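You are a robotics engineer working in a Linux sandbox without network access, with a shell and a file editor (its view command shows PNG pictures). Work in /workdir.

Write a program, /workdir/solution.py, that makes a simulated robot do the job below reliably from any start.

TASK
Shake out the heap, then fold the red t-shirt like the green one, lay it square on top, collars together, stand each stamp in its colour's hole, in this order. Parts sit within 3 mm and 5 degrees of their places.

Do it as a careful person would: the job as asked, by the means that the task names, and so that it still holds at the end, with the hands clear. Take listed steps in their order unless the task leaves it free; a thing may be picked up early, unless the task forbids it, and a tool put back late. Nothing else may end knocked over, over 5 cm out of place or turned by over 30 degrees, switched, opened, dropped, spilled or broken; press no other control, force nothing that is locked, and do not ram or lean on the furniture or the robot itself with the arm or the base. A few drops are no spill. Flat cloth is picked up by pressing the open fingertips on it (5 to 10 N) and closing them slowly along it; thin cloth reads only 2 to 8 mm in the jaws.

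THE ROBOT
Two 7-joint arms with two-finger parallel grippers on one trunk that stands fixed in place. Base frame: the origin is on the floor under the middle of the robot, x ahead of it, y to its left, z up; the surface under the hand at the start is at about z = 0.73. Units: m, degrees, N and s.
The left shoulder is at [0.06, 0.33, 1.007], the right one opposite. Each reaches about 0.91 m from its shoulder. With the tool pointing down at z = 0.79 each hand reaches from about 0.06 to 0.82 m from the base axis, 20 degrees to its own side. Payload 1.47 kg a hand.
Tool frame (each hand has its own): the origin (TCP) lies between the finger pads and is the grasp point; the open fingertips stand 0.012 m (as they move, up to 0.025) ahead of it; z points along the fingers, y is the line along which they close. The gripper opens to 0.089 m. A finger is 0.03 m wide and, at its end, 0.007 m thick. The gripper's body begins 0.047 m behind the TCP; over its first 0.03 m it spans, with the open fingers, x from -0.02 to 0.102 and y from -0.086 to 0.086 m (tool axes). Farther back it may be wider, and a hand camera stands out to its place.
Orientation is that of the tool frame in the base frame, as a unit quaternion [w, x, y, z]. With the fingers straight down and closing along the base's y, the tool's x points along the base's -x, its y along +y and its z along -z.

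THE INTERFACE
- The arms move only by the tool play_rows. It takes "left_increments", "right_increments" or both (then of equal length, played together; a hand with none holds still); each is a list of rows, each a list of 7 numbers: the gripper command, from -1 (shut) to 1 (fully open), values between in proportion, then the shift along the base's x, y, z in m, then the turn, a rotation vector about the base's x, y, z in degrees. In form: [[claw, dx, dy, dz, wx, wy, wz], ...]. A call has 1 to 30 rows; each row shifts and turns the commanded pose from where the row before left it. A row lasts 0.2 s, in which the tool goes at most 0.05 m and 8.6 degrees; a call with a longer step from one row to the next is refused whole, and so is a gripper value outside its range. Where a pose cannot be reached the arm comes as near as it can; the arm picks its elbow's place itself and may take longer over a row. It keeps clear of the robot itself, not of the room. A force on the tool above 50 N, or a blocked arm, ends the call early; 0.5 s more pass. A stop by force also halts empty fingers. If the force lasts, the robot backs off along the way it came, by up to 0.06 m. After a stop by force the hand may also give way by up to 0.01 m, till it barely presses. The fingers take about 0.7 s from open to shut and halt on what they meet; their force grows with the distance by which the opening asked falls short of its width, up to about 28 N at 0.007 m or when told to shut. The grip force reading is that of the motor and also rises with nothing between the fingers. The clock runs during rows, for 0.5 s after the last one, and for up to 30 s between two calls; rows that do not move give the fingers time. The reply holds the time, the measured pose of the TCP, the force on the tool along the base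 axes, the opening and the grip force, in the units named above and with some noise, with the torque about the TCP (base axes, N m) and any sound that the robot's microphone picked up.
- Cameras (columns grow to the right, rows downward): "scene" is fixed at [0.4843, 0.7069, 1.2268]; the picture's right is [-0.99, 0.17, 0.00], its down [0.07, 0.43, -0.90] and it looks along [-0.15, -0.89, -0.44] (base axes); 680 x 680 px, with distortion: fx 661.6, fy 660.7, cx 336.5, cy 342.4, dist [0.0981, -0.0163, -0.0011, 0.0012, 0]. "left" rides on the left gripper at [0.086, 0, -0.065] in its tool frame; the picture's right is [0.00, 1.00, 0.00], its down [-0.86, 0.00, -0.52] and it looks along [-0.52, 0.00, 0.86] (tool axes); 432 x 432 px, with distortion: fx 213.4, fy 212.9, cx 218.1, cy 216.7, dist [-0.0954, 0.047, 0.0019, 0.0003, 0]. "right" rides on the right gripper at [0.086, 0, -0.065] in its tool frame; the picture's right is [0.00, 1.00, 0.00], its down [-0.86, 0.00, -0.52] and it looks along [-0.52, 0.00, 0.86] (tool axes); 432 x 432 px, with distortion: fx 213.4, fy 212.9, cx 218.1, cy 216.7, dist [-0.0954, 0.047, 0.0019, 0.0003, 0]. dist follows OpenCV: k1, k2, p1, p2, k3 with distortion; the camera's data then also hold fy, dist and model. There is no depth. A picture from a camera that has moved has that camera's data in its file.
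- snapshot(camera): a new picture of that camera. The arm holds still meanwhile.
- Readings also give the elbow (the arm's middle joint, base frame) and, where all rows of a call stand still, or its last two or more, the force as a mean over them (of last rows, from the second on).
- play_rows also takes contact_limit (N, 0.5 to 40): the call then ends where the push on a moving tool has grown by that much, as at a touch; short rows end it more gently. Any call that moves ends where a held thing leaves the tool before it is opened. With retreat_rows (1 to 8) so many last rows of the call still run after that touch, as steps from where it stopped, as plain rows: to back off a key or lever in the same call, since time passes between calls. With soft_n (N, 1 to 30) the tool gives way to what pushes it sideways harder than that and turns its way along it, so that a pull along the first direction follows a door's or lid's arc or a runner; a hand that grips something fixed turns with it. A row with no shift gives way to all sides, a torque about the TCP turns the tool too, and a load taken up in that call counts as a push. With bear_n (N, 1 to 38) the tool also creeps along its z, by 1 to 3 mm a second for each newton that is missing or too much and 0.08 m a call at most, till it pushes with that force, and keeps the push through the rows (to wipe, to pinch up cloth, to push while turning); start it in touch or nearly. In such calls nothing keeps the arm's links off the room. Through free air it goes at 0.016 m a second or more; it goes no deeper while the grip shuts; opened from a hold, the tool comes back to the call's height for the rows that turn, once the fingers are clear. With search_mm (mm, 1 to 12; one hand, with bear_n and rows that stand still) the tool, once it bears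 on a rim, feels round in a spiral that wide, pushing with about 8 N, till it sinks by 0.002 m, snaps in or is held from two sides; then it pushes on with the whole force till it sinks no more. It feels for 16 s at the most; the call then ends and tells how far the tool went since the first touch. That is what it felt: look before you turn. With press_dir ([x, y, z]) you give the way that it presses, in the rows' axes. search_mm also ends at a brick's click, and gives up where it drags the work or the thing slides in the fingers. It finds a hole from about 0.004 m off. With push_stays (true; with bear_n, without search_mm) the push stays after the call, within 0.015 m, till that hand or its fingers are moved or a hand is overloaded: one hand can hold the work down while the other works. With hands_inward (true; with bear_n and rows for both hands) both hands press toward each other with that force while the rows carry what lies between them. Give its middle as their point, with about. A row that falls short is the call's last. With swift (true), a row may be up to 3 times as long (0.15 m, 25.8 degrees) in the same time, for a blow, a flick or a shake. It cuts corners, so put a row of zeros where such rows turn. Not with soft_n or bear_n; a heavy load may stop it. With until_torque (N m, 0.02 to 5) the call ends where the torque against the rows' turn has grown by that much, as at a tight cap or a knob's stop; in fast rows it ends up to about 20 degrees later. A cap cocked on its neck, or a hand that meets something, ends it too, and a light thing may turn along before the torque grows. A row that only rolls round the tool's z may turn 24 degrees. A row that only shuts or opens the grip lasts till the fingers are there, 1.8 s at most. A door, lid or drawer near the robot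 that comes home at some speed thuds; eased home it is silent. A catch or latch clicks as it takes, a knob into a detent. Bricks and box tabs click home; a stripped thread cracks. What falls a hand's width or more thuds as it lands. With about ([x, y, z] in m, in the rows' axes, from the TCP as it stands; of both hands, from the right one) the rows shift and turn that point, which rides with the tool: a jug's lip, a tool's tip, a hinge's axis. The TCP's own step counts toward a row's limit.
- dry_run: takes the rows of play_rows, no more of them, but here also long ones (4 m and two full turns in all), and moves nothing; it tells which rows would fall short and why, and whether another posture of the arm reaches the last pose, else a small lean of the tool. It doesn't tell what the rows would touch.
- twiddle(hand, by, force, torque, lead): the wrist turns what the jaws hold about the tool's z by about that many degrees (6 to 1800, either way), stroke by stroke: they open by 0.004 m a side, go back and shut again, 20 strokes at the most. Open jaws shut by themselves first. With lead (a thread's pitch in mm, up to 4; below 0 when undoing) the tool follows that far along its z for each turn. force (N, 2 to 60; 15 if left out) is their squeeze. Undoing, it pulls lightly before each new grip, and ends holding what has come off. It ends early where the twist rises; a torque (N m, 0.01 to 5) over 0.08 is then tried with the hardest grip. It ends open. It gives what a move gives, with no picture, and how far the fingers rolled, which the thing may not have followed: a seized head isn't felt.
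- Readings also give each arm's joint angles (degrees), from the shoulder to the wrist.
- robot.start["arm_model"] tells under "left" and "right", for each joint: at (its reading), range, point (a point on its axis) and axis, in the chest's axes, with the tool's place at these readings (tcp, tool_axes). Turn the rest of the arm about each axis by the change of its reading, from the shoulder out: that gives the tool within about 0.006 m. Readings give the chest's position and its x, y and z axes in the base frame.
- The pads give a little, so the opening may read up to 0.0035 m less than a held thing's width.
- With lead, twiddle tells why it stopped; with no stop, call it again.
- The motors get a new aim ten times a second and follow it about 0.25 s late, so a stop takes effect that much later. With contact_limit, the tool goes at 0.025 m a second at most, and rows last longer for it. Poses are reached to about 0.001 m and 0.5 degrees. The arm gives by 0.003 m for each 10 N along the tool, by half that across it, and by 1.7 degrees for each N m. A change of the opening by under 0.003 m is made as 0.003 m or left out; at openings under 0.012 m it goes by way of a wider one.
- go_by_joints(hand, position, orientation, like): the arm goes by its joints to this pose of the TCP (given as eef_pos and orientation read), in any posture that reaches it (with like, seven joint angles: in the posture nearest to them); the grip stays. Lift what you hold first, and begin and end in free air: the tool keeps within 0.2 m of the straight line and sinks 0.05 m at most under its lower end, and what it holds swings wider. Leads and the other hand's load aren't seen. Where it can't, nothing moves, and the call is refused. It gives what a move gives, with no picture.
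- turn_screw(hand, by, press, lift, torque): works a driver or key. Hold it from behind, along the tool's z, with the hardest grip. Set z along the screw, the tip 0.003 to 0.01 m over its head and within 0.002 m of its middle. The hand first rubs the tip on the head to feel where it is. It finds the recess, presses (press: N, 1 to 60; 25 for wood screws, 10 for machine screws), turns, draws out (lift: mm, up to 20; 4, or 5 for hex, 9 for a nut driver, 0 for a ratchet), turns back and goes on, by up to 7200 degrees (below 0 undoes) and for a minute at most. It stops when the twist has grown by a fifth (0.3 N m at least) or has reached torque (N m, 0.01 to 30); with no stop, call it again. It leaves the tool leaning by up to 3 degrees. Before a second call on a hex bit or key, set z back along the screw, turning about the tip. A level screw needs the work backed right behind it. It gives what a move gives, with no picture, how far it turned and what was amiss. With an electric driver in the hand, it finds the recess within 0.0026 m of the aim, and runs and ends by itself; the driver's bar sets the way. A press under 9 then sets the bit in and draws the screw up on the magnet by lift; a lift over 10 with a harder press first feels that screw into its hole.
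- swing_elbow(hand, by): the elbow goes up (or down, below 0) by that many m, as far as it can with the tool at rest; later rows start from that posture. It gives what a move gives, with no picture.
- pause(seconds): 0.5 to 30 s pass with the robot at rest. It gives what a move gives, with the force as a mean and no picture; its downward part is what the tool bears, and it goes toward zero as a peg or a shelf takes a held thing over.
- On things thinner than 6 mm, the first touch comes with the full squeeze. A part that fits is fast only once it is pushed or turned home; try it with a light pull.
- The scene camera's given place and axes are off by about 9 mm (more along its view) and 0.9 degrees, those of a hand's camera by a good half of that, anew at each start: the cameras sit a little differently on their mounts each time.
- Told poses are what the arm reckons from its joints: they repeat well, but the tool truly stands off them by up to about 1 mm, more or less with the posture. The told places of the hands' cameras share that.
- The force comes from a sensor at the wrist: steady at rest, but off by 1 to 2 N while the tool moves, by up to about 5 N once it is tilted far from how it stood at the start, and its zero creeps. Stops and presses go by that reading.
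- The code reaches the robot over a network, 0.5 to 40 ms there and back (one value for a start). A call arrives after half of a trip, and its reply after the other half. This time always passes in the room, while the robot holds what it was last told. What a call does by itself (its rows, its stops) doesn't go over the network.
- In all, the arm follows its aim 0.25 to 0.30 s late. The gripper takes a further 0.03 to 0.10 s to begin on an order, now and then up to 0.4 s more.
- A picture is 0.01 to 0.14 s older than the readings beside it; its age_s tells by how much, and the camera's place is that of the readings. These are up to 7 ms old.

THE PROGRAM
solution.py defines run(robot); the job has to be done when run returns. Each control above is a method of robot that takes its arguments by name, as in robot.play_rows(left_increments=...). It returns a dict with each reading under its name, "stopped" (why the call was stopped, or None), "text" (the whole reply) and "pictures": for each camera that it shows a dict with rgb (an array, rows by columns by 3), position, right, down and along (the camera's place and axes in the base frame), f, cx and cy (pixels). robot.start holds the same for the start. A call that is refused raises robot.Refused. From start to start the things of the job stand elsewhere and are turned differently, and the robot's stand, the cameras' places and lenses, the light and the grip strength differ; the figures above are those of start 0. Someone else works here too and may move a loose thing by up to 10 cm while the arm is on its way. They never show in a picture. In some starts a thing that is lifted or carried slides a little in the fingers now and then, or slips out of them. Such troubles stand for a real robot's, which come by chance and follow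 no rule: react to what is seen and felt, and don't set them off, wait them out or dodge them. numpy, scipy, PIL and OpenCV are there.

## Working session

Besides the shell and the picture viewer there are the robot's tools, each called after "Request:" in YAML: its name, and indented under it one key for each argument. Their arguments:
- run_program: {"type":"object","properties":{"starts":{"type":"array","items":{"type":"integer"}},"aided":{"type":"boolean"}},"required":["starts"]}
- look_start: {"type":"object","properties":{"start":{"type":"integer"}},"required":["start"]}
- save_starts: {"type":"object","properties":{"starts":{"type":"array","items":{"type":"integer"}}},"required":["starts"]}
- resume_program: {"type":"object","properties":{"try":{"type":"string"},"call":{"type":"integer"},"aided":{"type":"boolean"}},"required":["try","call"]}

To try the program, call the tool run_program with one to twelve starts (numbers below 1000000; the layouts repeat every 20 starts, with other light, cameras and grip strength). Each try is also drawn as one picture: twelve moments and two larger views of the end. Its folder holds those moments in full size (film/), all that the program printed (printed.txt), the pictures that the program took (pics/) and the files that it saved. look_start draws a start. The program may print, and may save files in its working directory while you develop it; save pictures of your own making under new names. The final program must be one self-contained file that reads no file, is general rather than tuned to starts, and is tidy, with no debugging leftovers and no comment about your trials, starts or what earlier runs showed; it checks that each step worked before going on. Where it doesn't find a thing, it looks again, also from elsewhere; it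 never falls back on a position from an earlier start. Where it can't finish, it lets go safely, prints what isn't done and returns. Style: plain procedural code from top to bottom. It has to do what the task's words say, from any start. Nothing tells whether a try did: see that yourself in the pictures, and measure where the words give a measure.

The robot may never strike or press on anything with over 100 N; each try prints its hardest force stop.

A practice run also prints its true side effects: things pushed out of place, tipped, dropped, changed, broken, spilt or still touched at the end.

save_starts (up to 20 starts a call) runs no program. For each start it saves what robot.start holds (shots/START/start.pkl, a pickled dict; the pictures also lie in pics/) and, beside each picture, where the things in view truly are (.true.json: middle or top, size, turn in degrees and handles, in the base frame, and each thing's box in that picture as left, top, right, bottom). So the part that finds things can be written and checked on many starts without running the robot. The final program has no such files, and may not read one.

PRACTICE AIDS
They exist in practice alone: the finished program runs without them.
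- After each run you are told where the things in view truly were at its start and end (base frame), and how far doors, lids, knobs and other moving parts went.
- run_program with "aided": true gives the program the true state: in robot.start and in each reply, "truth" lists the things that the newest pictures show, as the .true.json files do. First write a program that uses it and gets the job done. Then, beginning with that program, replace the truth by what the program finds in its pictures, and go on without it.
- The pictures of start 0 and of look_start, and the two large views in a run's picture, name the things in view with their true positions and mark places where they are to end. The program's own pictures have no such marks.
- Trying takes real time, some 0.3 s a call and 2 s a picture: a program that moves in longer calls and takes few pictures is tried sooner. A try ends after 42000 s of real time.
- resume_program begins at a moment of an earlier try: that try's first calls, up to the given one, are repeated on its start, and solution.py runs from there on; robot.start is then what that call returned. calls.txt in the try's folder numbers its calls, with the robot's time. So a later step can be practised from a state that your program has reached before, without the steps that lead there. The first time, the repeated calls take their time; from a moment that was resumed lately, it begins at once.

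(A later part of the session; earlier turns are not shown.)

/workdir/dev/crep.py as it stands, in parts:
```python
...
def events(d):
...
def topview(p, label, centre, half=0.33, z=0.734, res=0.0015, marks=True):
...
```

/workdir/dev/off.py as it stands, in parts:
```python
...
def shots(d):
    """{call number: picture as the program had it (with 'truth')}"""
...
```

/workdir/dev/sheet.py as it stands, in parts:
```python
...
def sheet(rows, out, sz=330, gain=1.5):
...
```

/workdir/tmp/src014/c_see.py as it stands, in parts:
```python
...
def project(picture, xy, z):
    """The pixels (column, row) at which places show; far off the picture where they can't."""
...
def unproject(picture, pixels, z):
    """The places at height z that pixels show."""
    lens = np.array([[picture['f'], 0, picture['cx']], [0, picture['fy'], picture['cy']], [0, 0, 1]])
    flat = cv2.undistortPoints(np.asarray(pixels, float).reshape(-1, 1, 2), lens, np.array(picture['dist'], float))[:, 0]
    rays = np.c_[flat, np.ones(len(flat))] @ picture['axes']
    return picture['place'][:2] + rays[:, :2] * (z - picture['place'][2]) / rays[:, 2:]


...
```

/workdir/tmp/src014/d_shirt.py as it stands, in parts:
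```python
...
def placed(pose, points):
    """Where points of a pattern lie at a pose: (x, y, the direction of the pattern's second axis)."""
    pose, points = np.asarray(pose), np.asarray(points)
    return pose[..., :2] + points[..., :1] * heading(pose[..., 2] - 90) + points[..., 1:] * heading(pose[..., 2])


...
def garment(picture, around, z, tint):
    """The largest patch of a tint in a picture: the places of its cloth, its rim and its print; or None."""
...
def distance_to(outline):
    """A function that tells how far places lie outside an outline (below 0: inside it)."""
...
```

Request:
run_program:
  starts: [44,51,52,54,55,56,57,59,73,42,41,45]
  aided: true

```text
start 44: the program ran to its end; ended at 1127 s after 700 calls; force stops 0; side effects: none; picture: runs/014_start44/film.png
truly, at the start (base frame, m): red t-shirt middle [0.432, 0.163, 0.758], its own corners (two of the hem, then the upper outer ends) [[0.492, 0.19, 0.732], [0.414, 0.238, 0.732], [0.373, 0.239, 0.731], [0.519, 0.129, 0.731]], the middle of its top edge [0.343, 0.115, 0.732], 20% lying open; red peg stamp middle [0.636, -0.302, 0.758], turned -107.0 degrees; orange peg stamp middle [0.608, -0.185, 0.758], turned -75.0 degrees; yellow peg stamp middle [0.623, -0.356, 0.758], turned -76.0 degrees; green peg stamp middle [0.58, -0.127, 0.758], turned -65.0 degrees; blue peg stamp middle [0.579, -0.309, 0.758], turned -62.0 degrees; purple peg stamp middle [0.684, -0.11, 0.758], turned -106.0 degrees; folded green t-shirt middle [0.367, -0.268, 0.744], turned -91.0 degrees; gift tray middle [0.367, -0.245, 0.742], turned -90.0 degrees
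truly, at the end (base frame, m): red t-shirt middle [0.47, 0.218, 0.735], its own corners (two of the hem, then the upper outer ends) [[0.422, 0.46, 0.732], [0.667, 0.353, 0.741], [0.672, 0.068, 0.741], [0.214, 0.174, 0.736]], the middle of its top edge [0.422, 0.045, 0.732], 90% lying open; red peg stamp middle [0.636, -0.302, 0.758], turned -107.0 degrees; orange peg stamp middle [0.608, -0.185, 0.758], turned -75.0 degrees; yellow peg stamp middle [0.623, -0.356, 0.758], turned -76.0 degrees; green peg stamp middle [0.58, -0.127, 0.758], turned -65.0 degrees; blue peg stamp middle [0.579, -0.309, 0.758], turned -62.0 degrees; purple peg stamp middle [0.684, -0.11, 0.758], turned -106.0 degrees; folded green t-shirt middle [0.367, -0.268, 0.744], turned -91.0 degrees; gift tray middle [0.367, -0.245, 0.742], turned -90.0 degrees
Not done: the red t-shirt does not lie folded on the green one, so the stamps were left as they are.

start 51: the program ran to its end; ended at 1106 s after 685 calls; force stops 0; side effects: none; picture: runs/014_start51/film.png
truly, at the start (base frame, m): red t-shirt middle [0.425, 0.143, 0.757], its own corners (two of the hem, then the upper outer ends) [[0.431, 0.135, 0.731], [0.424, 0.193, 0.731], [0.42, 0.233, 0.732], [0.434, 0.052, 0.731]], the middle of its top edge [0.477, 0.237, 0.733], 24% lying open; red peg stamp middle [0.642, -0.193, 0.758], turned -119.0 degrees; orange peg stamp middle [0.634, -0.13, 0.758], turned -114.0 degrees; yellow peg stamp middle [0.673, -0.277, 0.758], turned -63.0 degrees; green peg stamp middle [0.557, -0.137, 0.758], turned -91.0 degrees; blue peg stamp middle [0.663, -0.347, 0.758], turned -88.0 degrees; purple peg stamp middle [0.57, -0.202, 0.758], turned -114.0 degrees;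 folded green t-shirt middle [0.367, -0.268, 0.744], turned -91.0 degrees; gift tray middle [0.367, -0.245, 0.742], turned -90.0 degrees
truly, at the end (base frame, m): red t-shirt middle [0.533, 0.176, 0.734], its own corners (two of the hem, then the upper outer ends) [[0.498, 0.44, 0.735], [0.754, 0.302, 0.742], [0.572, 0.013, 0.745], [0.277, 0.186, 0.731]], the middle of its top edge [0.458, -0.001, 0.732], 92% lying open; red peg stamp middle [0.642, -0.193, 0.758], turned -119.0 degrees; orange peg stamp middle [0.634, -0.13, 0.758], turned -114.0 degrees; yellow peg stamp middle [0.673, -0.277, 0.758], turned -63.0 degrees; green peg stamp middle [0.557, -0.137, 0.758], turned -91.0 degrees; blue peg stamp middle [0.663, -0.347, 0.758], turned -88.0 degrees; purple peg stamp middle [0.57, -0.202, 0.758], turned -114.0 degrees; folded green t-shirt middle [0.367, -0.268, 0.744], turned -91.0 degrees; gift tray middle [0.367, -0.245, 0.742], turned -90.0 degrees
Not done: the red t-shirt does not lie folded on the green one, so the stamps were left as they are.

start 52: the program ran to its end; ended at 1136 s after 697 calls; force stops 0; side effects: none; picture: runs/014_start52/film.png
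truly, at the start (base frame, m): red t-shirt middle [0.43, 0.153, 0.758], its own corners (two of the hem, then the upper outer ends) [[0.484, 0.116, 0.732], [0.485, 0.207, 0.732], [0.465, 0.243, 0.731], [0.445, 0.061, 0.731]], the middle of its top edge [0.343, 0.205, 0.732], 20% lying open; red peg stamp middle [0.651, -0.224, 0.758], turned -119.0 degrees; orange peg stamp middle [0.603, -0.155, 0.758], turned -61.0 degrees; yellow peg stamp middle [0.683, -0.353, 0.758], turned -71.0 degrees; green peg stamp middle [0.547, -0.098, 0.758], turned -79.0 degrees; blue peg stamp middle [0.564, -0.372, 0.758], turned -112.0 degrees; purple peg stamp middle [0.645, -0.11, 0.758], turned -95.0 degrees; folded green t-shirt middle [0.367, -0.268, 0.744], turned -91.0 degrees; gift tray middle [0.367, -0.245, 0.742], turned -90.0 degrees
truly, at the end (base frame, m): red t-shirt middle [0.503, 0.214, 0.74], its own corners (two of the hem, then the upper outer ends) [[0.291, 0.225, 0.732], [0.344, 0.352, 0.734], [0.677, 0.24, 0.757], [0.528, 0.145, 0.731]], the middle of its top edge [0.648, 0.103, 0.734], 70% lying open; red peg stamp middle [0.651, -0.224, 0.758], turned -119.0 degrees; orange peg stamp middle [0.603, -0.155, 0.758], turned -61.0 degrees; yellow peg stamp middle [0.683, -0.353, 0.758], turned -71.0 degrees; green peg stamp middle [0.547, -0.098, 0.758], turned -79.0 degrees; blue peg stamp middle [0.564, -0.372, 0.758], turned -112.0 degrees; purple peg stamp middle [0.645, -0.11, 0.758], turned -95.0 degrees; folded green t-shirt middle [0.367, -0.268, 0.744], turned -91.0 degrees; gift tray middle [0.367, -0.245, 0.742], turned -90.0 degrees
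Not done: the red t-shirt does not lie folded on the green one, so the stamps were left as they are.

start 54: the program ran to its end; ended at 1450 s after 858 calls; force stops 0; side effects: none; picture: runs/014_start54/film.png
truly, at the start (base frame, m): red t-shirt middle [0.414, 0.168, 0.758], its own corners (two of the hem, then the upper outer ends) [[0.362, 0.207, 0.732], [0.357, 0.116, 0.732], [0.376, 0.079, 0.731], [0.403, 0.26, 0.731]], the middle of its top edge [0.499, 0.112, 0.732], 21% lying open; red peg stamp middle [0.622, -0.221, 0.758], turned -123.0 degrees; orange peg stamp middle [0.651, -0.125, 0.758], turned -73.0 degrees; yellow peg stamp middle [0.632, -0.357, 0.758], turned -102.0 degrees; green peg stamp middle [0.585, -0.164, 0.758], turned -91.0 degrees; blue peg stamp middle [0.581, -0.357, 0.758], turned -114.0 degrees; purple peg stamp middle [0.619, -0.273, 0.758], turned -104.0 degrees; folded green t-shirt middle [0.367, -0.268, 0.744], turned -91.0 degrees; gift tray middle [0.367, -0.245, 0.742], turned -90.0 degrees
truly, at the end (base frame, m): red t-shirt middle [0.36, -0.257, 0.767], its own corners (two of the hem, then the upper outer ends) [[0.418, -0.176, 0.77], [0.435, -0.286, 0.762], [0.437, -0.287, 0.776], [0.399, -0.256, 0.759]], the middle of its top edge [0.478, -0.25, 0.757], 32% lying open; red peg stamp middle [0.48, -0.122, 0.762], turned -123.0 degrees; orange peg stamp middle [0.434, -0.122, 0.762], turned -42.0 degrees; yellow peg stamp middle [0.388, -0.123, 0.762], turned -131.0 degrees; green peg stamp middle [0.342, -0.123, 0.762], turned -121.0 degrees; blue peg stamp middle [0.296, -0.124, 0.762], turned -116.0 degrees; purple peg stamp middle [0.249, -0.124, 0.762], turned 166.0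 degrees; folded green t-shirt middle [0.366, -0.264, 0.744], turned -91.0 degrees; gift tray middle [0.366, -0.24, 0.742], turned -90.0 degrees
Not done: the red t-shirt lies on the green one, but not neatly.

start 55: the program ran to its end; ended at 1079 s after 655 calls; force stops 0; side effects: none; picture: runs/014_start55/film.png
truly, at the start (base frame, m): red t-shirt middle [0.415, 0.145, 0.757], its own corners (two of the hem, then the upper outer ends) [[0.414, 0.134, 0.731], [0.443, 0.186, 0.731], [0.463, 0.22, 0.732], [0.369, 0.065, 0.731]], the middle of its top edge [0.511, 0.191, 0.733], 24% lying open; red peg stamp middle [0.648, -0.192, 0.758], turned -68.0 degrees; orange peg stamp middle [0.576, -0.123, 0.758], turned -80.0 degrees; yellow peg stamp middle [0.612, -0.259, 0.758], turned -74.0 degrees; green peg stamp middle [0.601, -0.205, 0.758], turned -81.0 degrees; blue peg stamp middle [0.682, -0.266, 0.758], turned -51.0 degrees; purple peg stamp middle [0.651, -0.144, 0.758], turned -103.0 degrees; folded green t-shirt middle [0.367, -0.268, 0.744], turned -91.0 degrees; gift tray middle [0.367, -0.245, 0.742], turned -90.0 degrees
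truly, at the end (base frame, m): red t-shirt middle [0.533, 0.18, 0.734], its own corners (two of the hem, then the upper outer ends) [[0.509, 0.44, 0.744], [0.75, 0.316, 0.742], [0.587, -0.005, 0.744], [0.283, 0.206, 0.731]], the middle of its top edge [0.448, 0.004, 0.732], 92% lying open; red peg stamp middle [0.648, -0.192, 0.758], turned -68.0 degrees; orange peg stamp middle [0.576, -0.123, 0.758], turned -80.0 degrees; yellow peg stamp middle [0.612, -0.259, 0.758], turned -74.0 degrees; green peg stamp middle [0.601, -0.205, 0.758], turned -81.0 degrees; blue peg stamp middle [0.682, -0.266, 0.758], turned -51.0 degrees; purple peg stamp middle [0.651, -0.144, 0.758], turned -103.0 degrees; folded green t-shirt middle [0.367, -0.268, 0.744], turned -91.0 degrees; gift tray middle [0.367, -0.245, 0.742], turned -90.0 degrees
Not done: the red t-shirt does not lie folded on the green one, so the stamps were left as they are.

start 56: the program ran to its end; ended at 1123 s after 685 calls; force stops 0; side effects: none; picture: runs/014_start56/film.png
truly, at the start (base frame, m): red t-shirt middle [0.405, 0.164, 0.757], its own corners (two of the hem, then the upper outer ends) [[0.395, 0.162, 0.731], [0.451, 0.145, 0.731], [0.489, 0.132, 0.732], [0.318, 0.193, 0.731]], the middle of its top edge [0.47, 0.079, 0.733], 25% lying open; red peg stamp middle [0.65, -0.203, 0.758], turned -104.0 degrees; orange peg stamp middle [0.626, -0.123, 0.758], turned -82.0 degrees; yellow peg stamp middle [0.62, -0.386, 0.758], turned -102.0 degrees; green peg stamp middle [0.545, -0.17, 0.758], turned -102.0 degrees; blue peg stamp middle [0.649, -0.246, 0.758], turned -104.0 degrees; purple peg stamp middle [0.546, -0.09, 0.758], turned -64.0 degrees;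 folded green t-shirt middle [0.367, -0.268, 0.744], turned -91.0 degrees; gift tray middle [0.367, -0.245, 0.742], turned -90.0 degrees
truly, at the end (base frame, m): red t-shirt middle [0.464, 0.21, 0.734], its own corners (two of the hem, then the upper outer ends) [[0.396, 0.463, 0.733], [0.669, 0.361, 0.74], [0.665, 0.052, 0.743], [0.211, 0.181, 0.733]], the middle of its top edge [0.411, 0.033, 0.732], 93% lying open; red peg stamp middle [0.65, -0.203, 0.758], turned -104.0 degrees; orange peg stamp middle [0.626, -0.123, 0.758], turned -82.0 degrees; yellow peg stamp middle [0.62, -0.386, 0.758], turned -102.0 degrees; green peg stamp middle [0.545, -0.17, 0.758], turned -102.0 degrees; blue peg stamp middle [0.649, -0.246, 0.758], turned -104.0 degrees; purple peg stamp middle [0.546, -0.09, 0.758], turned -64.0 degrees; folded green t-shirt middle [0.367, -0.268, 0.744], turned -91.0 degrees; gift tray middle [0.367, -0.245, 0.742], turned -90.0 degrees
Not done: the red t-shirt does not lie folded on the green one, so the stamps were left as they are.

start 57: the program ran to its end; ended at 1116 s after 687 calls; force stops 0; side effects: none; picture: runs/014_start57/film.png
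truly, at the start (base frame, m): red t-shirt middle [0.426, 0.144, 0.757], its own corners (two of the hem, then the upper outer ends) [[0.433, 0.135, 0.731], [0.421, 0.193, 0.731], [0.414, 0.232, 0.732], [0.442, 0.053, 0.731]], the middle of its top edge [0.47, 0.241, 0.733], 24% lying open; red peg stamp middle [0.604, -0.331, 0.758], turned -73.0 degrees; orange peg stamp middle [0.576, -0.109, 0.758], turned -80.0 degrees; yellow peg stamp middle [0.539, -0.425, 0.758], turned -106.0 degrees; green peg stamp middle [0.658, -0.153, 0.758], turned -85.0 degrees; blue peg stamp middle [0.65, -0.314, 0.758], turned -74.0 degrees; purple peg stamp middle [0.624, -0.099, 0.758], turned -59.0 degrees; folded green t-shirt middle [0.367, -0.268, 0.744], turned -91.0 degrees; gift tray middle [0.367, -0.245, 0.742], turned -90.0 degrees
truly, at the end (base frame, m): red t-shirt middle [0.527, 0.212, 0.734], its own corners (two of the hem, then the upper outer ends) [[0.518, 0.48, 0.736], [0.759, 0.317, 0.747], [0.609, 0.007, 0.749], [0.3, 0.248, 0.731]], the middle of its top edge [0.418, 0.046, 0.732], 95% lying open; red peg stamp middle [0.604, -0.331, 0.758], turned -73.0 degrees; orange peg stamp middle [0.576, -0.109, 0.758], turned -80.0 degrees; yellow peg stamp middle [0.539, -0.425, 0.758], turned -106.0 degrees; green peg stamp middle [0.658, -0.153, 0.758], turned -85.0 degrees; blue peg stamp middle [0.65, -0.314, 0.758], turned -74.0 degrees; purple peg stamp middle [0.624, -0.099, 0.758], turned -59.0 degrees; folded green t-shirt middle [0.367, -0.268, 0.744], turned -91.0 degrees; gift tray middle [0.367, -0.245, 0.742], turned -90.0 degrees
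Not done: the red t-shirt does not lie folded on the green one, so the stamps were left as they are.

start 59: the program ran to its end; ended at 981 s after 620 calls; force stops 0; side effects: none; picture: runs/014_start59/film.png
truly, at the start (base frame, m): red t-shirt middle [0.432, 0.155, 0.758], its own corners (two of the hem, then the upper outer ends) [[0.492, 0.131, 0.732], [0.472, 0.22, 0.732], [0.445, 0.25, 0.731], [0.467, 0.069, 0.731]], the middle of its top edge [0.335, 0.186, 0.732], 20% lying open; red peg stamp middle [0.616, -0.172, 0.758], turned -65.0 degrees; orange peg stamp middle [0.682, -0.13, 0.758], turned -63.0 degrees; yellow peg stamp middle [0.672, -0.263, 0.758], turned -113.0 degrees; green peg stamp middle [0.605, -0.238, 0.758], turned -114.0 degrees; blue peg stamp middle [0.676, -0.333, 0.758], turned -89.0 degrees; purple peg stamp middle [0.54, -0.176, 0.758], turned -93.0 degrees; folded green t-shirt middle [0.367, -0.268, 0.744], turned -91.0 degrees; gift tray middle [0.367, -0.245, 0.742], turned -90.0 degrees
truly, at the end (base frame, m): red t-shirt middle [0.483, 0.219, 0.735], its own corners (two of the hem, then the upper outer ends) [[0.326, 0.439, 0.732], [0.213, 0.158, 0.735], [0.556, 0.028, 0.743], [0.637, 0.392, 0.731]], the middle of its top edge [0.669, 0.143, 0.732], 93% lying open; red peg stamp middle [0.616, -0.172, 0.758], turned -65.0 degrees; orange peg stamp middle [0.682, -0.13, 0.758], turned -63.0 degrees; yellow peg stamp middle [0.672, -0.263, 0.758], turned -113.0 degrees; green peg stamp middle [0.605, -0.238, 0.758], turned -114.0 degrees; blue peg stamp middle [0.676, -0.333, 0.758], turned -89.0 degrees; purple peg stamp middle [0.54, -0.176, 0.758], turned -93.0 degrees; folded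 green t-shirt middle [0.367, -0.268, 0.744], turned -91.0 degrees; gift tray middle [0.367, -0.245, 0.742], turned -90.0 degrees
Not done: the red t-shirt does not lie folded on the green one, so the stamps were left as they are.

start 73: the program ran to its end; ended at 1388 s after 856 calls; force stops 0; side effects: none; picture: runs/014_start73/film.png
truly, at the start (base frame, m): red t-shirt middle [0.438, -0.047, 0.757], its own corners (two of the hem, then the upper outer ends) [[0.448, -0.047, 0.731], [0.396, -0.02, 0.731], [0.361, -0.001, 0.732], [0.519, -0.09, 0.731]], the middle of its top edge [0.388, 0.048, 0.733], 25% lying open; red peg stamp middle [0.674, -0.532, 0.758], turned -102.0 degrees; orange peg stamp middle [0.596, -0.331, 0.758], turned -73.0 degrees; yellow peg stamp middle [0.571, -0.586, 0.758], turned -121.0 degrees; green peg stamp middle [0.662, -0.432, 0.758], turned -88.0 degrees; blue peg stamp middle [0.549, -0.486, 0.758], turned -53.0 degrees; purple peg stamp middle [0.597, -0.478, 0.758], turned -76.0 degrees; folded green t-shirt middle [0.368, -0.468, 0.744], turned -91.0 degrees; gift tray middle [0.367, -0.445, 0.742], turned -90.0 degrees
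truly, at the end (base frame, m): red t-shirt middle [0.36, -0.469, 0.767], its own corners (two of the hem, then the upper outer ends) [[0.446, -0.441, 0.763], [0.448, -0.504, 0.773], [0.414, -0.487, 0.767], [0.398, -0.478, 0.766]], the middle of its top edge [0.463, -0.463, 0.757], 28% lying open; red peg stamp middle [0.483, -0.33, 0.762], turned -162.0 degrees; orange peg stamp middle [0.437, -0.329, 0.762], turned -73.0 degrees; yellow peg stamp middle [0.39, -0.329, 0.762], turned 171.0 degrees; green peg stamp middle [0.345, -0.329, 0.762], turned -88.0 degrees; blue peg stamp middle [0.3, -0.329, 0.762], turned -53.0 degrees; purple peg stamp middle [0.254, -0.329, 0.762], turned -60.0 degrees; gift tray middle [0.368, -0.446, 0.742], turned -90.0 degrees
Not done: the red t-shirt lies on the green one, but not neatly.

start 42: the program ran to its end; ended at 1177 s after 719 calls; force stops 0; side effects: none; picture: runs/014_start42/film.png
truly, at the start (base frame, m): red t-shirt middle [0.431, 0.154, 0.758], its own corners (two of the hem, then the upper outer ends) [[0.489, 0.124, 0.732], [0.478, 0.215, 0.732], [0.453, 0.248, 0.731], [0.458, 0.065, 0.731]], the middle of its top edge [0.337, 0.194, 0.732], 20% lying open; red peg stamp middle [0.644, -0.241, 0.758], turned -57.0 degrees; orange peg stamp middle [0.686, -0.157, 0.758], turned -102.0 degrees; yellow peg stamp middle [0.659, -0.292, 0.758], turned -124.0 degrees; green peg stamp middle [0.598, -0.227, 0.758], turned -54.0 degrees; blue peg stamp middle [0.578, -0.344, 0.758], turned -60.0 degrees; purple peg stamp middle [0.608, -0.127, 0.758], turned -67.0 degrees; folded green t-shirt middle [0.367, -0.268, 0.744], turned -91.0 degrees; gift tray middle [0.367, -0.245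, 0.742], turned -90.0 degrees
truly, at the end (base frame, m): red t-shirt middle [0.357, -0.275, 0.768], its own corners (two of the hem, then the upper outer ends) [[0.446, -0.248, 0.767], [0.427, -0.293, 0.77], [0.417, -0.326, 0.763], [0.414, -0.276, 0.769]], the middle of its top edge [0.468, -0.272, 0.756], 30% lying open; red peg stamp middle [0.483, -0.132, 0.762], turned -57.0 degrees; orange peg stamp middle [0.437, -0.131, 0.762], turned -41.0 degrees; yellow peg stamp middle [0.39, -0.131, 0.762], turned -64.0 degrees; green peg stamp middle [0.345, -0.132, 0.762], turned -69.0 degrees; blue peg stamp middle [0.299, -0.132, 0.762], turned -57.0 degrees; purple peg stamp middle [0.253, -0.132, 0.762], turned -53.0 degrees; folded green t-shirt middle [0.368, -0.271, 0.744], turned -91.0 degrees; gift tray middle [0.368, -0.248, 0.742], turned -90.0 degrees
Not done: the red t-shirt lies on the green one, but not neatly.

start 41: the program ran to its end; ended at 1662 s after 1018 calls; force stops 0; side effects: none; picture: runs/014_start41/film.png
truly, at the start (base frame, m): red t-shirt middle [0.419, 0.15, 0.758], its own corners (two of the hem, then the upper outer ends) [[0.406, 0.085, 0.732], [0.491, 0.122, 0.732], [0.515, 0.154, 0.731], [0.341, 0.099, 0.731]], the middle of its top edge [0.431, 0.251, 0.732], 20% lying open; red peg stamp middle [0.674, -0.138, 0.758], turned -116.0 degrees; orange peg stamp middle [0.596, -0.18, 0.758], turned -115.0 degrees; yellow peg stamp middle [0.611, -0.41, 0.758], turned -53.0 degrees; green peg stamp middle [0.647, -0.181, 0.758], turned -102.0 degrees; blue peg stamp middle [0.67, -0.327, 0.758], turned -118.0 degrees; purple peg stamp middle [0.574, -0.279, 0.758], turned -124.0 degrees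; folded green t-shirt middle [0.367, -0.268, 0.744], turned -91.0 degrees; gift tray middle [0.367, -0.245, 0.742], turned -90.0 degrees
truly, at the end (base frame, m): red t-shirt middle [0.352, -0.262, 0.767], its own corners (two of the hem, then the upper outer ends) [[0.455, -0.213, 0.762], [0.432, -0.282, 0.767], [0.411, -0.333, 0.781], [0.388, -0.264, 0.76]], the middle of its top edge [0.461, -0.25, 0.762], 30% lying open; red peg stamp middle [0.48, -0.125, 0.762], turned 154.0 degrees; orange peg stamp middle [0.434, -0.125, 0.762], turned -123.0 degrees; yellow peg stamp middle [0.388, -0.125, 0.762], turned 1.0 degrees; green peg stamp middle [0.342, -0.125, 0.762], turned -146.0 degrees; blue peg stamp middle [0.296, -0.126, 0.762], turned 139.0 degrees; purple peg stamp middle [0.251, -0.126, 0.762], turned -109.0 degrees; folded green t-shirt middle [0.366, -0.266, 0.744], turned -91.0 degrees; gift tray middle [0.366, -0.243, 0.742], turned -90.0 degrees
Not done: the red t-shirt lies on the green one, but not neatly.

start 45: the program ran to its end; ended at 1073 s after 672 calls; force stops 0; side effects: none; picture: runs/014_start45/film.png
truly, at the start (base frame, m): red t-shirt middle [0.438, 0.165, 0.757], its own corners (two of the hem, then the upper outer ends) [[0.446, 0.172, 0.731], [0.389, 0.158, 0.731], [0.35, 0.149, 0.732], [0.527, 0.186, 0.731]], the middle of its top edge [0.338, 0.204, 0.733], 24% lying open; red peg stamp middle [0.622, -0.308, 0.758], turned -60.0 degrees; orange peg stamp middle [0.607, -0.135, 0.758], turned -109.0 degrees; yellow peg stamp middle [0.672, -0.285, 0.758], turned -65.0 degrees; green peg stamp middle [0.663, -0.197, 0.758], turned -120.0 degrees; blue peg stamp middle [0.659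, -0.378, 0.758], turned -113.0 degrees; purple peg stamp middle [0.618, -0.256, 0.758], turned -79.0 degrees; folded green t-shirt middle [0.367, -0.268, 0.744], turned -91.0 degrees; gift tray middle [0.367, -0.245, 0.742], turned -90.0 degrees
truly, at the end (base frame, m): red t-shirt middle [0.55, 0.244, 0.736], its own corners (two of the hem, then the upper outer ends) [[0.4, 0.463, 0.737], [0.311, 0.168, 0.742], [0.559, -0.002, 0.752], [0.738, 0.438, 0.738]], the middle of its top edge [0.657, 0.199, 0.734], 79% lying open; red peg stamp middle [0.622, -0.308, 0.758], turned -60.0 degrees; orange peg stamp middle [0.607, -0.135, 0.758], turned -109.0 degrees; yellow peg stamp middle [0.672, -0.285, 0.758], turned -65.0 degrees; green peg stamp middle [0.663, -0.197, 0.758], turned -120.0 degrees; blue peg stamp middle [0.659, -0.378, 0.758], turned -113.0 degrees; purple peg stamp middle [0.618, -0.256, 0.758], turned -79.0 degrees; folded green t-shirt middle [0.367, -0.268, 0.744], turned -91.0 degrees; gift tray middle [0.367, -0.245, 0.742], turned -90.0 degrees
Not done: the red t-shirt does not lie folded on the green one, so the stamps were left as they are.
```

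```bash
cd /workdir; cat > dev/steps.sh <<'E'
#!/bin/bash
for d in runs/$1_start*; do echo "== ${d##*start}: $(grep -h '\* STEP\|\* ROUND\|\* LAID\|\* began\|\* ended\|CRASH\|REFUSED' $d/log.txt | awk '$2=="began"{t=$3;next} $2=="ended"{printf "[%d s]", $3-t;next} $2=="ROUND"{printf "| ";next} $2=="LAID"{printf "LAID ";next} $2!="STEP"{printf "%s ",$2;next} {printf "%s%s ", $3, ($4=="True"?"":($4=="None"?"(n)":"(X)"))}')"; done
E
chmod +x dev/steps.sh; dev/steps.sh 014; for d in runs/014_start*; do echo "== ${d##*start}"; grep -h 'FOLDED\|LAID' $d/log.txt | cut -c5-200; done
```

```text
== 41: | rope rope diagonal shoulders side side side hem(n) shoulders side fold fold half pile LAID | tray rope rope diagonal hem side side side hem(n) shoulders side fold fold half pile LAID [5909 s]
== 42: | rope rope diagonal side fold fold half pile LAID | tray rope rope diagonal shoulders side side side hem(n) shoulders side fold fold half pile LAID [4710 s]
== 44: | rope rope diagonal shoulders side side fold fold half pile LAID | tray rope rope diagonal shoulders side(n) side fold fold half pile LAID | tray rope rope diagonal shoulders side side [5321 s]
== 45: | rope rope diagonal corner rope shoulders rope rope diagonal corner hem hem rope rope | rope rope shoulders hem hem rope rope diagonal corner shoulders rope rope diagonal [5317 s]
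== 51: | rope rope diagonal shoulders rope rope diagonal corner side(n) shoulders hem side(n) side side fold fold half pile LAID | tray rope rope diagonal hem side side side shoulders side [5364 s]
== 52: | rope rope diagonal corner rope rope diagonal corner shoulders hem side side fold fold half pile LAID | tray rope rope diagonal corner rope rope diagonal corner hem hem [5384 s]
== 54: | rope rope diagonal corner side(n) side side side hem(n) shoulders side fold fold half pile LAID | tray rope rope diagonal hem side(n) side side side hem(n) shoulders hem side fold fold half pile LAID [5748 s]
== 55: | rope rope diagonal shoulders side side side fold fold half pile LAID | tray rope rope diagonal corner rope rope diagonal hem side side side hem(n) shoulders side [5216 s]
== 56: | rope rope diagonal corner shoulders rope rope diagonal corner side(n) shoulders side side side hem(n) shoulders | side fold fold half pile LAID | tray rope rope diagonal shoulders side side [5225 s]
== 57: | rope rope diagonal corner rope rope diagonal corner(n) rope rope diagonal shoulders side side side | side side side hem(n) shoulders side fold fold half(n) | rope rope diagonal shoulders side [5213 s]
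== 59: | rope rope diagonal shoulders hem side fold fold half pile LAID | tray rope rope diagonal corner hem hem rope rope(X) rope rope diagonal corner side(n) side(n) hem [4668 s]
== 73: | rope rope diagonal corner rope rope diagonal corner rope rope diagonal shoulders side(n) side fold fold half(X) half pile LAID | tray rope rope diagonal shoulders side side fold fold half pile LAID [5641 s]
== 41
FOLDED 1 [   0.6216    0.4022 -115.7572] 0.0019367129 0.0019298075 [-0.0056 -0.0038 -0.0047 -0.0039 -0.0022 -0.0004 -0.0005]
FOLDED 2 (array([   0.5478,    0.2047, -116.565 ]), array([0.1905, 0.4392])) [0.0033 0.0122 0.0132 0.0132 0.0132 0.0149 0.014 ] 0
FOLDED 3 (array([  0.5096,   0.1384, 246.8014]), array([0.1954, 0.2185])) 1299
LAID [1.67 1.36 1.03 0.69 0.03 0.08 0.56] [0.0078 0.0115 0.03   0.0108] [0.2186 0.234 ] [0.0016 0.0011]
FOLDED 1 [   0.6276    0.4002 -115.7332] 0.0019985423 0.001338339 [-0.0053 -0.0027 -0.0019 -0.0019 -0.001   0.0017  0.0007]
FOLDED 2 (array([   0.5533,    0.2006, -116.2413]), array([0.1966, 0.4408])) [0.0034 0.0096 0.0167 0.0177 0.0195 0.0203 0.0211] 0
FOLDED 3 (array([  0.5186,   0.1396, 245.6136]), array([0.2019, 0.2235])) 1432
LAID [1.27 1.89 0.51 0.82 0.28 0.42 0.57] [ 0.024 -0.     0.024  0.016] [0.2269 0.2304] [-0.0015 -0.0104]
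== 42
FOLDED 1 [   0.5439    0.4258 -112.4391] 0.0010663121 0.0011691267 [-0.0092 -0.0087 -0.006  -0.0034 -0.0037 -0.001  -0.0068]
FOLDED 2 (array([   0.482 ,    0.2195, -113.0851]), array([0.1873, 0.4433])) [-0.0052 -0.0007  0.0037  0.0082  0.0097  0.0127  0.003 ] 0
FOLDED 3 (array([  0.4484,   0.1145, 252.4076]), array([0.1906, 0.2225])) 1059
LAID [1.8  2.03 0.42 0.89 0.38 1.25 0.92] [0.032  0.0041 0.02   0.014 ] [0.2317 0.2374] [-0.0025 -0.0312]
FOLDED 1 [   0.6343    0.4063 -116.5865] 0.0020611223 0.0009245849 [-0.0039 -0.0013 -0.0004  0.0014  0.0022  0.0076  0.0085]
FOLDED 2 (array([   0.5506,    0.2133, -118.0725]), array([0.1947, 0.4395])) [-0.0103 -0.0076  0.0031  0.0094  0.0094  0.0156  0.0174] 0
FOLDED 3 (array([  0.5062,   0.1405, 244.5367]), array([0.1895, 0.2309])) 1540
LAID [1.27 1.73 0.43 0.83 0.23 0.28 0.5 ] [0.024  0.0059 0.02   0.0141] [0.224  0.2371] [0.0054 0.0043]
== 44
FOLDED 1 [   0.5206    0.426  -108.6264] 0.0024893011 0.0013283718 [0.0016 0.0064 0.0063 0.006  0.0058 0.0094 0.0124]
FOLDED 2 (array([   0.4645,    0.2229, -110.5561]), array([0.1992, 0.4391])) [0.0203 0.026  0.0241 0.019  0.0146 0.0158 0.0165] 0
FOLDED 3 (array([  0.423 ,   0.1139, 250.6652]), array([0.204, 0.211])) 1350
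LAID [1.27 1.95 0.   0.76 0.33 0.44 0.62] [0.024 0.002 0.024 0.012] [0.228 0.232] [ 0.0096 -0.0053]
FOLDED 1 [   0.6179    0.3922 -118.9621] 0.0011383591 0.002345707 [ 0.0006 -0.0001  0.0027  0.0003 -0.0004  0.0022 -0.0027]
FOLDED 2 (array([  0.5291,   0.1997, 241.1135]), array([0.1796, 0.4432])) [-0.0026 -0.0009  0.0036  0.0017  0.0028  0.0063 -0.0018] 0
FOLDED 3 (array([   0.4877,    0.1391, -119.1481]), array([0.1897, 0.2129])) 1511
LAID [1.4  1.12 0.49 0.71 0.49 0.48 0.51] [0.0059 0.0022 0.0261 0.0139] [0.2123 0.2311] [ 0.0061 -0.0104]
== 45
== 51
FOLDED 1 [   0.5891    0.4177 -115.5873] 0.0017266788 0.0013369475 [-0.0031 -0.0012 -0.0002  0.0009  0.      0.002   0.003 ]
FOLDED 2 (array([   0.5127,    0.2197, -117.0721]), array([0.1936, 0.4444])) [-0.0036  0.0017  0.0089  0.0134  0.0151  0.0205  0.0223] 0
FOLDED 3 (array([   0.467 ,    0.1245, -116.565 ]), array([0.1941, 0.2084])) 1528
LAID [ 3.13  2.34 20.99  1.25  0.    0.62  0.54] [0.042  0.0059 0.052  0.012 ] [0.2249 0.2734] [-0.0154 -0.0006]
== 52
FOLDED 1 [   0.5397    0.4318 -110.838 ] 0.001380844 0.0008330714 [-0.0066 -0.003   0.0003  0.0009  0.003   0.0066  0.0098]
FOLDED 2 (array([   0.4783,    0.2282, -112.4427]), array([0.1924, 0.4384])) [-0.0043  0.0002  0.0079  0.0114  0.0128  0.0151  0.0173] 0
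FOLDED 3 (array([  0.4342,   0.119 , 252.8241]), array([0.1959, 0.2061])) 1532
LAID [1.27 1.62 0.59 0.76 0.17 0.49 0.54] [ 0.024  -0.0081  0.022   0.0241] [0.2217 0.234 ] [ 0.0063 -0.0106]
== 54
FOLDED 1 [   0.6165    0.4068 -111.8222] 0.0016388892 0.0017792115 [-0.0128 -0.0091 -0.011  -0.0095 -0.011  -0.0051 -0.0014]
FOLDED 2 (array([   0.562 ,    0.201 , -114.2093]), array([0.1923, 0.4421])) [-0.0029  0.0049  0.0109  0.0168  0.0153  0.0179  0.0183] 0
FOLDED 3 (array([   0.5244,    0.1319, -119.0546]), array([0.1981, 0.2187])) 1389
LAID [1.8  1.43 0.19 0.65 0.33 0.38 0.58] [ 0.006  -0.002   0.032   0.0141] [0.2162 0.2297] [ 0.0084 -0.0042]
FOLDED 1 [   0.6169    0.3944 -112.0941] 0.0011052128 0.0014943298 [-0.0028  0.0014  0.0018  0.0011  0.0012  0.0024  0.0006]
FOLDED 2 (array([   0.554 ,    0.1968, -112.3801]), array([0.1917, 0.4382])) [0.0053 0.0157 0.0198 0.0202 0.0187 0.0179 0.0138] 0
FOLDED 3 (array([   0.5213,    0.131 , -112.5573]), array([0.2021, 0.2145])) 1157
LAID [1.27 1.57 0.66 0.65 0.11 0.69 0.62] [0.018  0.0162 0.0241 0.0099] [0.2188 0.2405] [0.014 0.01 ]
== 55
FOLDED 1 [   0.5243    0.4221 -106.7164] 0.0017728811 0.0015510469 [-0.0027 -0.0002  0.0047  0.0078  0.007   0.0108  0.0133]
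FOLDED 2 (array([   0.4703,    0.2179, -107.4472]), array([0.184, 0.442])) [-0.0074 -0.0016  0.0078  0.011   0.0091  0.0118  0.0078] 0
FOLDED 3 (array([   0.4266,    0.1128, -109.9831]), array([0.1912, 0.2102])) 1341
LAID [1.13 1.63 0.   0.76 0.11 0.57 0.47] [ 0.022 -0.008  0.02   0.016] [0.222 0.226] [ 0.0127 -0.0066]
== 56
FOLDED 1 [   0.6124    0.4035 -112.3513] 0.0025915497 0.0021934374 [-0.0061 -0.0037 -0.0054 -0.0034 -0.0036 -0.0001  0.0012]
FOLDED 2 (array([   0.5484,    0.1976, -112.6199]), array([0.1945, 0.4422])) [-0.006   0.0011  0.0085  0.0118  0.0148  0.0189  0.0208] 0
FOLDED 3 (array([  0.5191,   0.127 , 247.751 ]), array([0.2013, 0.2153])) 1303
LAID [1.4  1.82 0.63 0.8  0.5  0.49 0.5 ] [0.022  0.0021 0.026  0.014 ] [0.2255 0.2335] [ 0.0064 -0.0104]
== 57
FOLDED 1 [   0.6072    0.4004 -113.8422] 0.001590198 0.0019367294 [-0.0066 -0.0091 -0.0135 -0.0133 -0.0169 -0.0192 -0.0193]
FOLDED 2 (array([  0.546 ,   0.2005, 247.0308]), array([0.1771, 0.4435])) [-0.0016  0.001   0.0026  0.0029 -0.0008 -0.001  -0.0047] 0
== 59
FOLDED 1 [   0.5318    0.4219 -111.3842] 0.0017555145 0.0014371627 [-0.004  -0.0024 -0.0005  0.0007 -0.0011  0.0008 -0.0058]
FOLDED 2 (array([   0.4731,    0.2213, -112.8905]), array([0.1862, 0.4419])) [ 0.0007  0.0066  0.0122  0.0134  0.0096  0.0078 -0.0011] 0
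FOLDED 3 (array([   0.4333,    0.1147, -112.5573]), array([0.1908, 0.2116])) 1348
LAID [1.9  1.51 1.08 0.81 0.33 0.75 0.64] [ 0.0052 -0.003   0.0335  0.0184] [0.2208 0.2276] [-0.0166 -0.0088]
== 73
FOLDED 1 [   0.6213    0.3905 -120.4842] 0.0013104395 0.0020267298 [ 0.01    0.0074  0.0035  0.0022  0.0007  0.0012 -0.0011]
FOLDED 2 (array([  0.5257,   0.2058, 240.3453]), array([0.1813, 0.4462])) [0.0032 0.0061 0.0026 0.0054 0.0032 0.0067 0.0002] 0
FOLDED 3 (array([  0.4733,   0.1297, 240.2551]), array([0.1928, 0.2282])) 1742
LAID [1.13 1.46 0.2  0.97 0.16 0.44 0.5 ] [0.022  0.0001 0.0161 0.0118] [0.2188 0.2282] [ 0.0057 -0.0094]
FOLDED 1 [   0.5225    0.4312 -107.9125] 0.0027022425 0.0015778879 [-0.0097 -0.0047 -0.001   0.0034  0.0045  0.0051  0.0062]
FOLDED 2 (array([   0.4724,    0.2325, -108.9247]), array([0.1836, 0.4394])) [-0.0146 -0.0013  0.005   0.0069  0.0063  0.0063  0.0075] 0
FOLDED 3 (array([  0.4219,   0.1173, 254.4072]), array([0.1904, 0.225 ])) 1595
LAID [1.   1.48 0.84 0.83 0.72 0.45 0.2 ] [0.016 0.002 0.02  0.01 ] [0.2192 0.2237] [-0.0005  0.0112]
```

```bash
cd /workdir; cat > tmp/c16.py <<'E'
"""Strip, packet and pile for lanes: c16.py RUN size lanes (lane or lane:round)"""
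import sys; sys.path.insert(0,'/workdir/dev')
from crep import *
run=sys.argv[1]; size=int(sys.argv[2]); rows=[[],[],[]]
for a in sys.argv[3:]:
    k,*r=a.split(':'); r=int(r[0]) if r else 0
    d=f'runs/{run}_start{k}'; S=shots(d); ev=events(d)
    reds=[n for n,lab in ev if lab.startswith('seen red')]; end=reds[r] if len(reds)>r else 1e9
    for row,start in zip(rows,('seen shirt fold','seen shirt half','seen red')):
        m=[n for n,lab in ev if lab.startswith(start) and n<=end]
        if not m: row.append(np.zeros((9,9,3),np.uint8)); continue
        m=m[-1]; red='red' in start
        T=S[m]['truth']; c=np.array(T['red t-shirt']['centre'][:2]) if T else garment(S[m],(0.45,0.0),0.74,'red')['cloth'].mean(0)
        if red: c=np.mean(list(S[m]['rings'].values()),0)-(0,0.14)
        im,pix=topview(S[m],f'{k}#{m}',c,0.25 if 'fold' in start else 0.16,0.766 if red else 0.742,0.001 if 'fold' in start else 0.0007)
        if red and 'folded green t-shirt' in T:
            g=T['folded green t-shirt']; cv2.polylines(im,[pix(placed((*g['centre'][:2],g['yaw']+90),np.array(g['size'][:2])/2*np.array([(1,1),(1,-1),(-1,-1),(-1,1)])))],True,(255,255,0),1)
        row.append(im)
sheet(rows,'tmp/a.png',size)
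E
python3 tmp/c16.py 014 320 41 42:1 44:1 52 55 73:1
```

```text
(no output)
```

View /workdir/tmp/a.png

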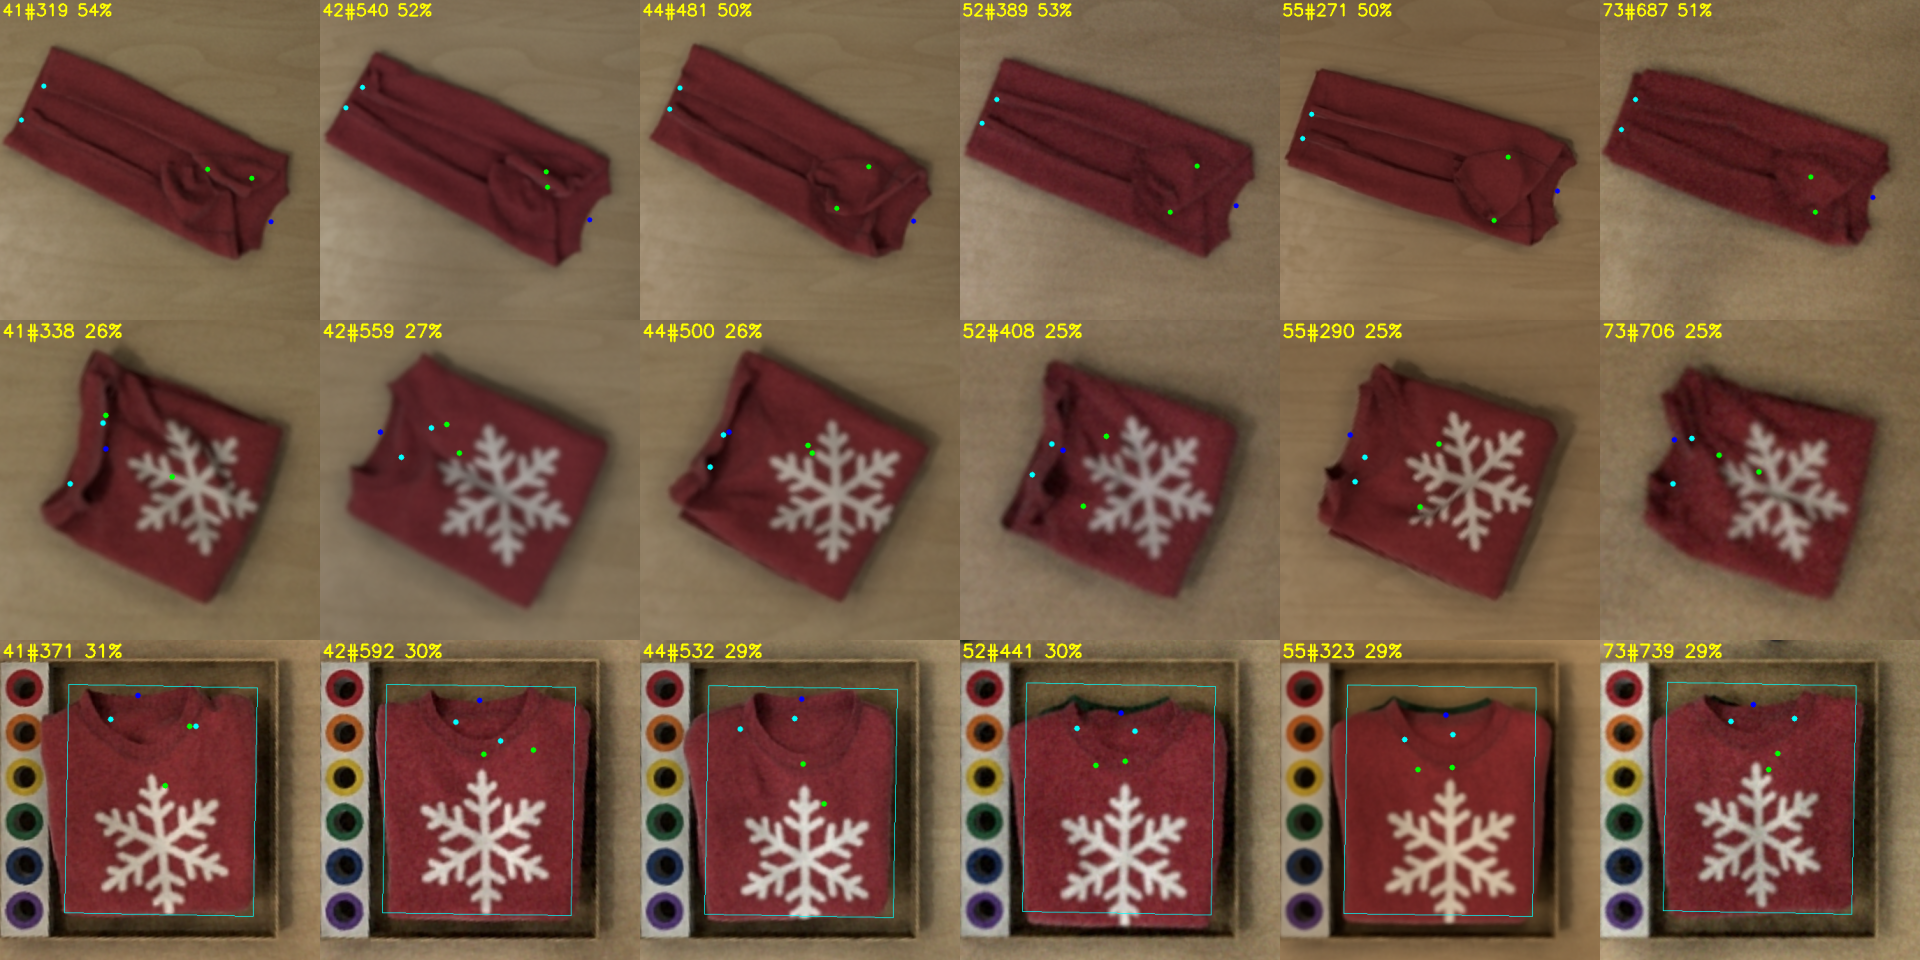

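```bash
cd /workdir; cat > tmp/c22.py <<'E'
"""Rim against true corner nodes on the pile: c22.py RUN"""
import sys; sys.path.insert(0,'/workdir/dev')
from crep import *
run=sys.argv[1]; ims=[]
for d in sorted(glob.glob(f'runs/{run}_start*')):
    S=shots(d)
    for n,lab in events(d):
        if not lab.startswith('seen red'): continue
        p=S[n]; t=p['truth']['red t-shirt']; C=np.array(t['corners']); c=np.array(t['centre'][:2])
        red=garment(p,c,0.764,'red'); out=distance_to(red['rim'])
        at_z=np.array([unproject(p,project(p,q[:2],q[2]),0.764)[0] for q in C])
        print(d[-2:],n,'mine %.3f'%np.ptp(red['rim'][:,1]),'corner widths %.3f %.3f'%(abs(C[0,1]-C[1,1]),abs(C[2,1]-C[3,1])),'x',C[:,0],'z',C[:,2],'inside',-out(at_z),'top',t['top_z'])
        im,pix=topview(p,d[-2:],c,0.14,0.764,0.0005,marks=False)
        for q in pix(red['rim']): cv2.circle(im,tuple(q),1,(0,255,255),-1)
        for q in pix(np.r_[at_z,[unproject(p,project(p,t['neck'][:2],t['neck'][2]),0.764)[0]]]): cv2.circle(im,tuple(q),4,(255,255,0),-1)
        ims.append(im)
sheet([ims[:3],ims[3:6]],'tmp/a.png',520)
E
python3 tmp/c22.py 014
```

```text
41 371 mine 0.226 corner widths 0.188 0.205 x [0.256 0.261 0.467 0.451] z [0.766 0.758 0.762 0.77 ] inside [ 0.0008  0.0008 -0.     -0.002 ] top 0.787
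41 707 mine 0.226 corner widths 0.186 0.213 x [0.249 0.264 0.45  0.438] z [0.775 0.757 0.767 0.762] inside [ 0.0008 -0.     -0.     -0.    ] top 0.785
42 245 mine 0.234 corner widths 0.012 0.006 x [0.255 0.465 0.474 0.249] z [0.761 0.763 0.756 0.775] inside [-0.      0.0008 -0.0028 -0.    ] top 0.797
42 592 mine 0.224 corner widths 0.184 0.210 x [0.254 0.258 0.456 0.457] z [0.776 0.768 0.76  0.766] inside [-0.      0.002   0.0008 -0.    ] top 0.788
44 298 mine 0.228 corner widths 0.187 0.222 x [0.254 0.252 0.45  0.442] z [0.767 0.774 0.76  0.765] inside [ 0.0008 -0.      0.002  -0.    ] top 0.787
44 532 mine 0.212 corner widths 0.175 0.196 x [0.251 0.257 0.458 0.442] z [0.772 0.766 0.763 0.746] inside [-0.002  -0.002   0.0008  0.0024] top 0.788
51 443 mine 0.270 corner widths 0.185 0.266 x [0.251 0.277 0.457 0.43 ] z [0.774 0.773 0.776 0.757] inside [-0.     -0.002  -0.      0.0036] top 0.79
52 441 mine 0.226 corner widths 0.176 0.217 x [0.246 0.245 0.443 0.437] z [0.767 0.767 0.756 0.764] inside [-0.      0.006   0.0008 -0.0028] top 0.786
54 375 mine 0.216 corner widths 0.183 0.199 x [0.254 0.255 0.459 0.447] z [0.769 0.772 0.763 0.761] inside [ 0.0044 -0.     -0.002  -0.    ] top 0.788
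54 740 mine 0.218 corner widths 0.193 0.201 x [0.257 0.267 0.465 0.463] z [0.77  0.765 0.774 0.776] inside [ 0.0024 -0.0028 -0.002   0.002 ] top 0.788
55 323 mine 0.220 corner widths 0.172 0.208 x [0.252 0.249 0.439 0.442] z [0.773 0.778 0.768 0.768] inside [0.0008 0.0008 0.0008 0.002 ] top 0.787
56 517 mine 0.228 corner widths 0.185 0.210 x [0.249 0.254 0.451 0.442] z [0.77  0.762 0.756 0.762] inside [-0.      0.0008 -0.002  -0.    ] top 0.788
59 305 mine 0.222 corner widths 0.172 0.188 x [0.253 0.259 0.463 0.469] z [0.769 0.77  0.758 0.754] inside [ 0.004  -0.002  -0.      0.0008] top 0.79
73 478 mine 0.218 corner widths 0.173 0.195 x [0.258 0.251 0.449 0.452] z [0.775 0.77  0.779 0.758] inside [-0. -0. -0. -0.] top 0.792
73 739 mine 0.214 corner widths 0.181 0.208 x [0.257 0.268 0.458 0.443] z [0.776 0.759 0.769 0.757] inside [-0.      0.0024  0.0008  0.0008] top 0.787
```

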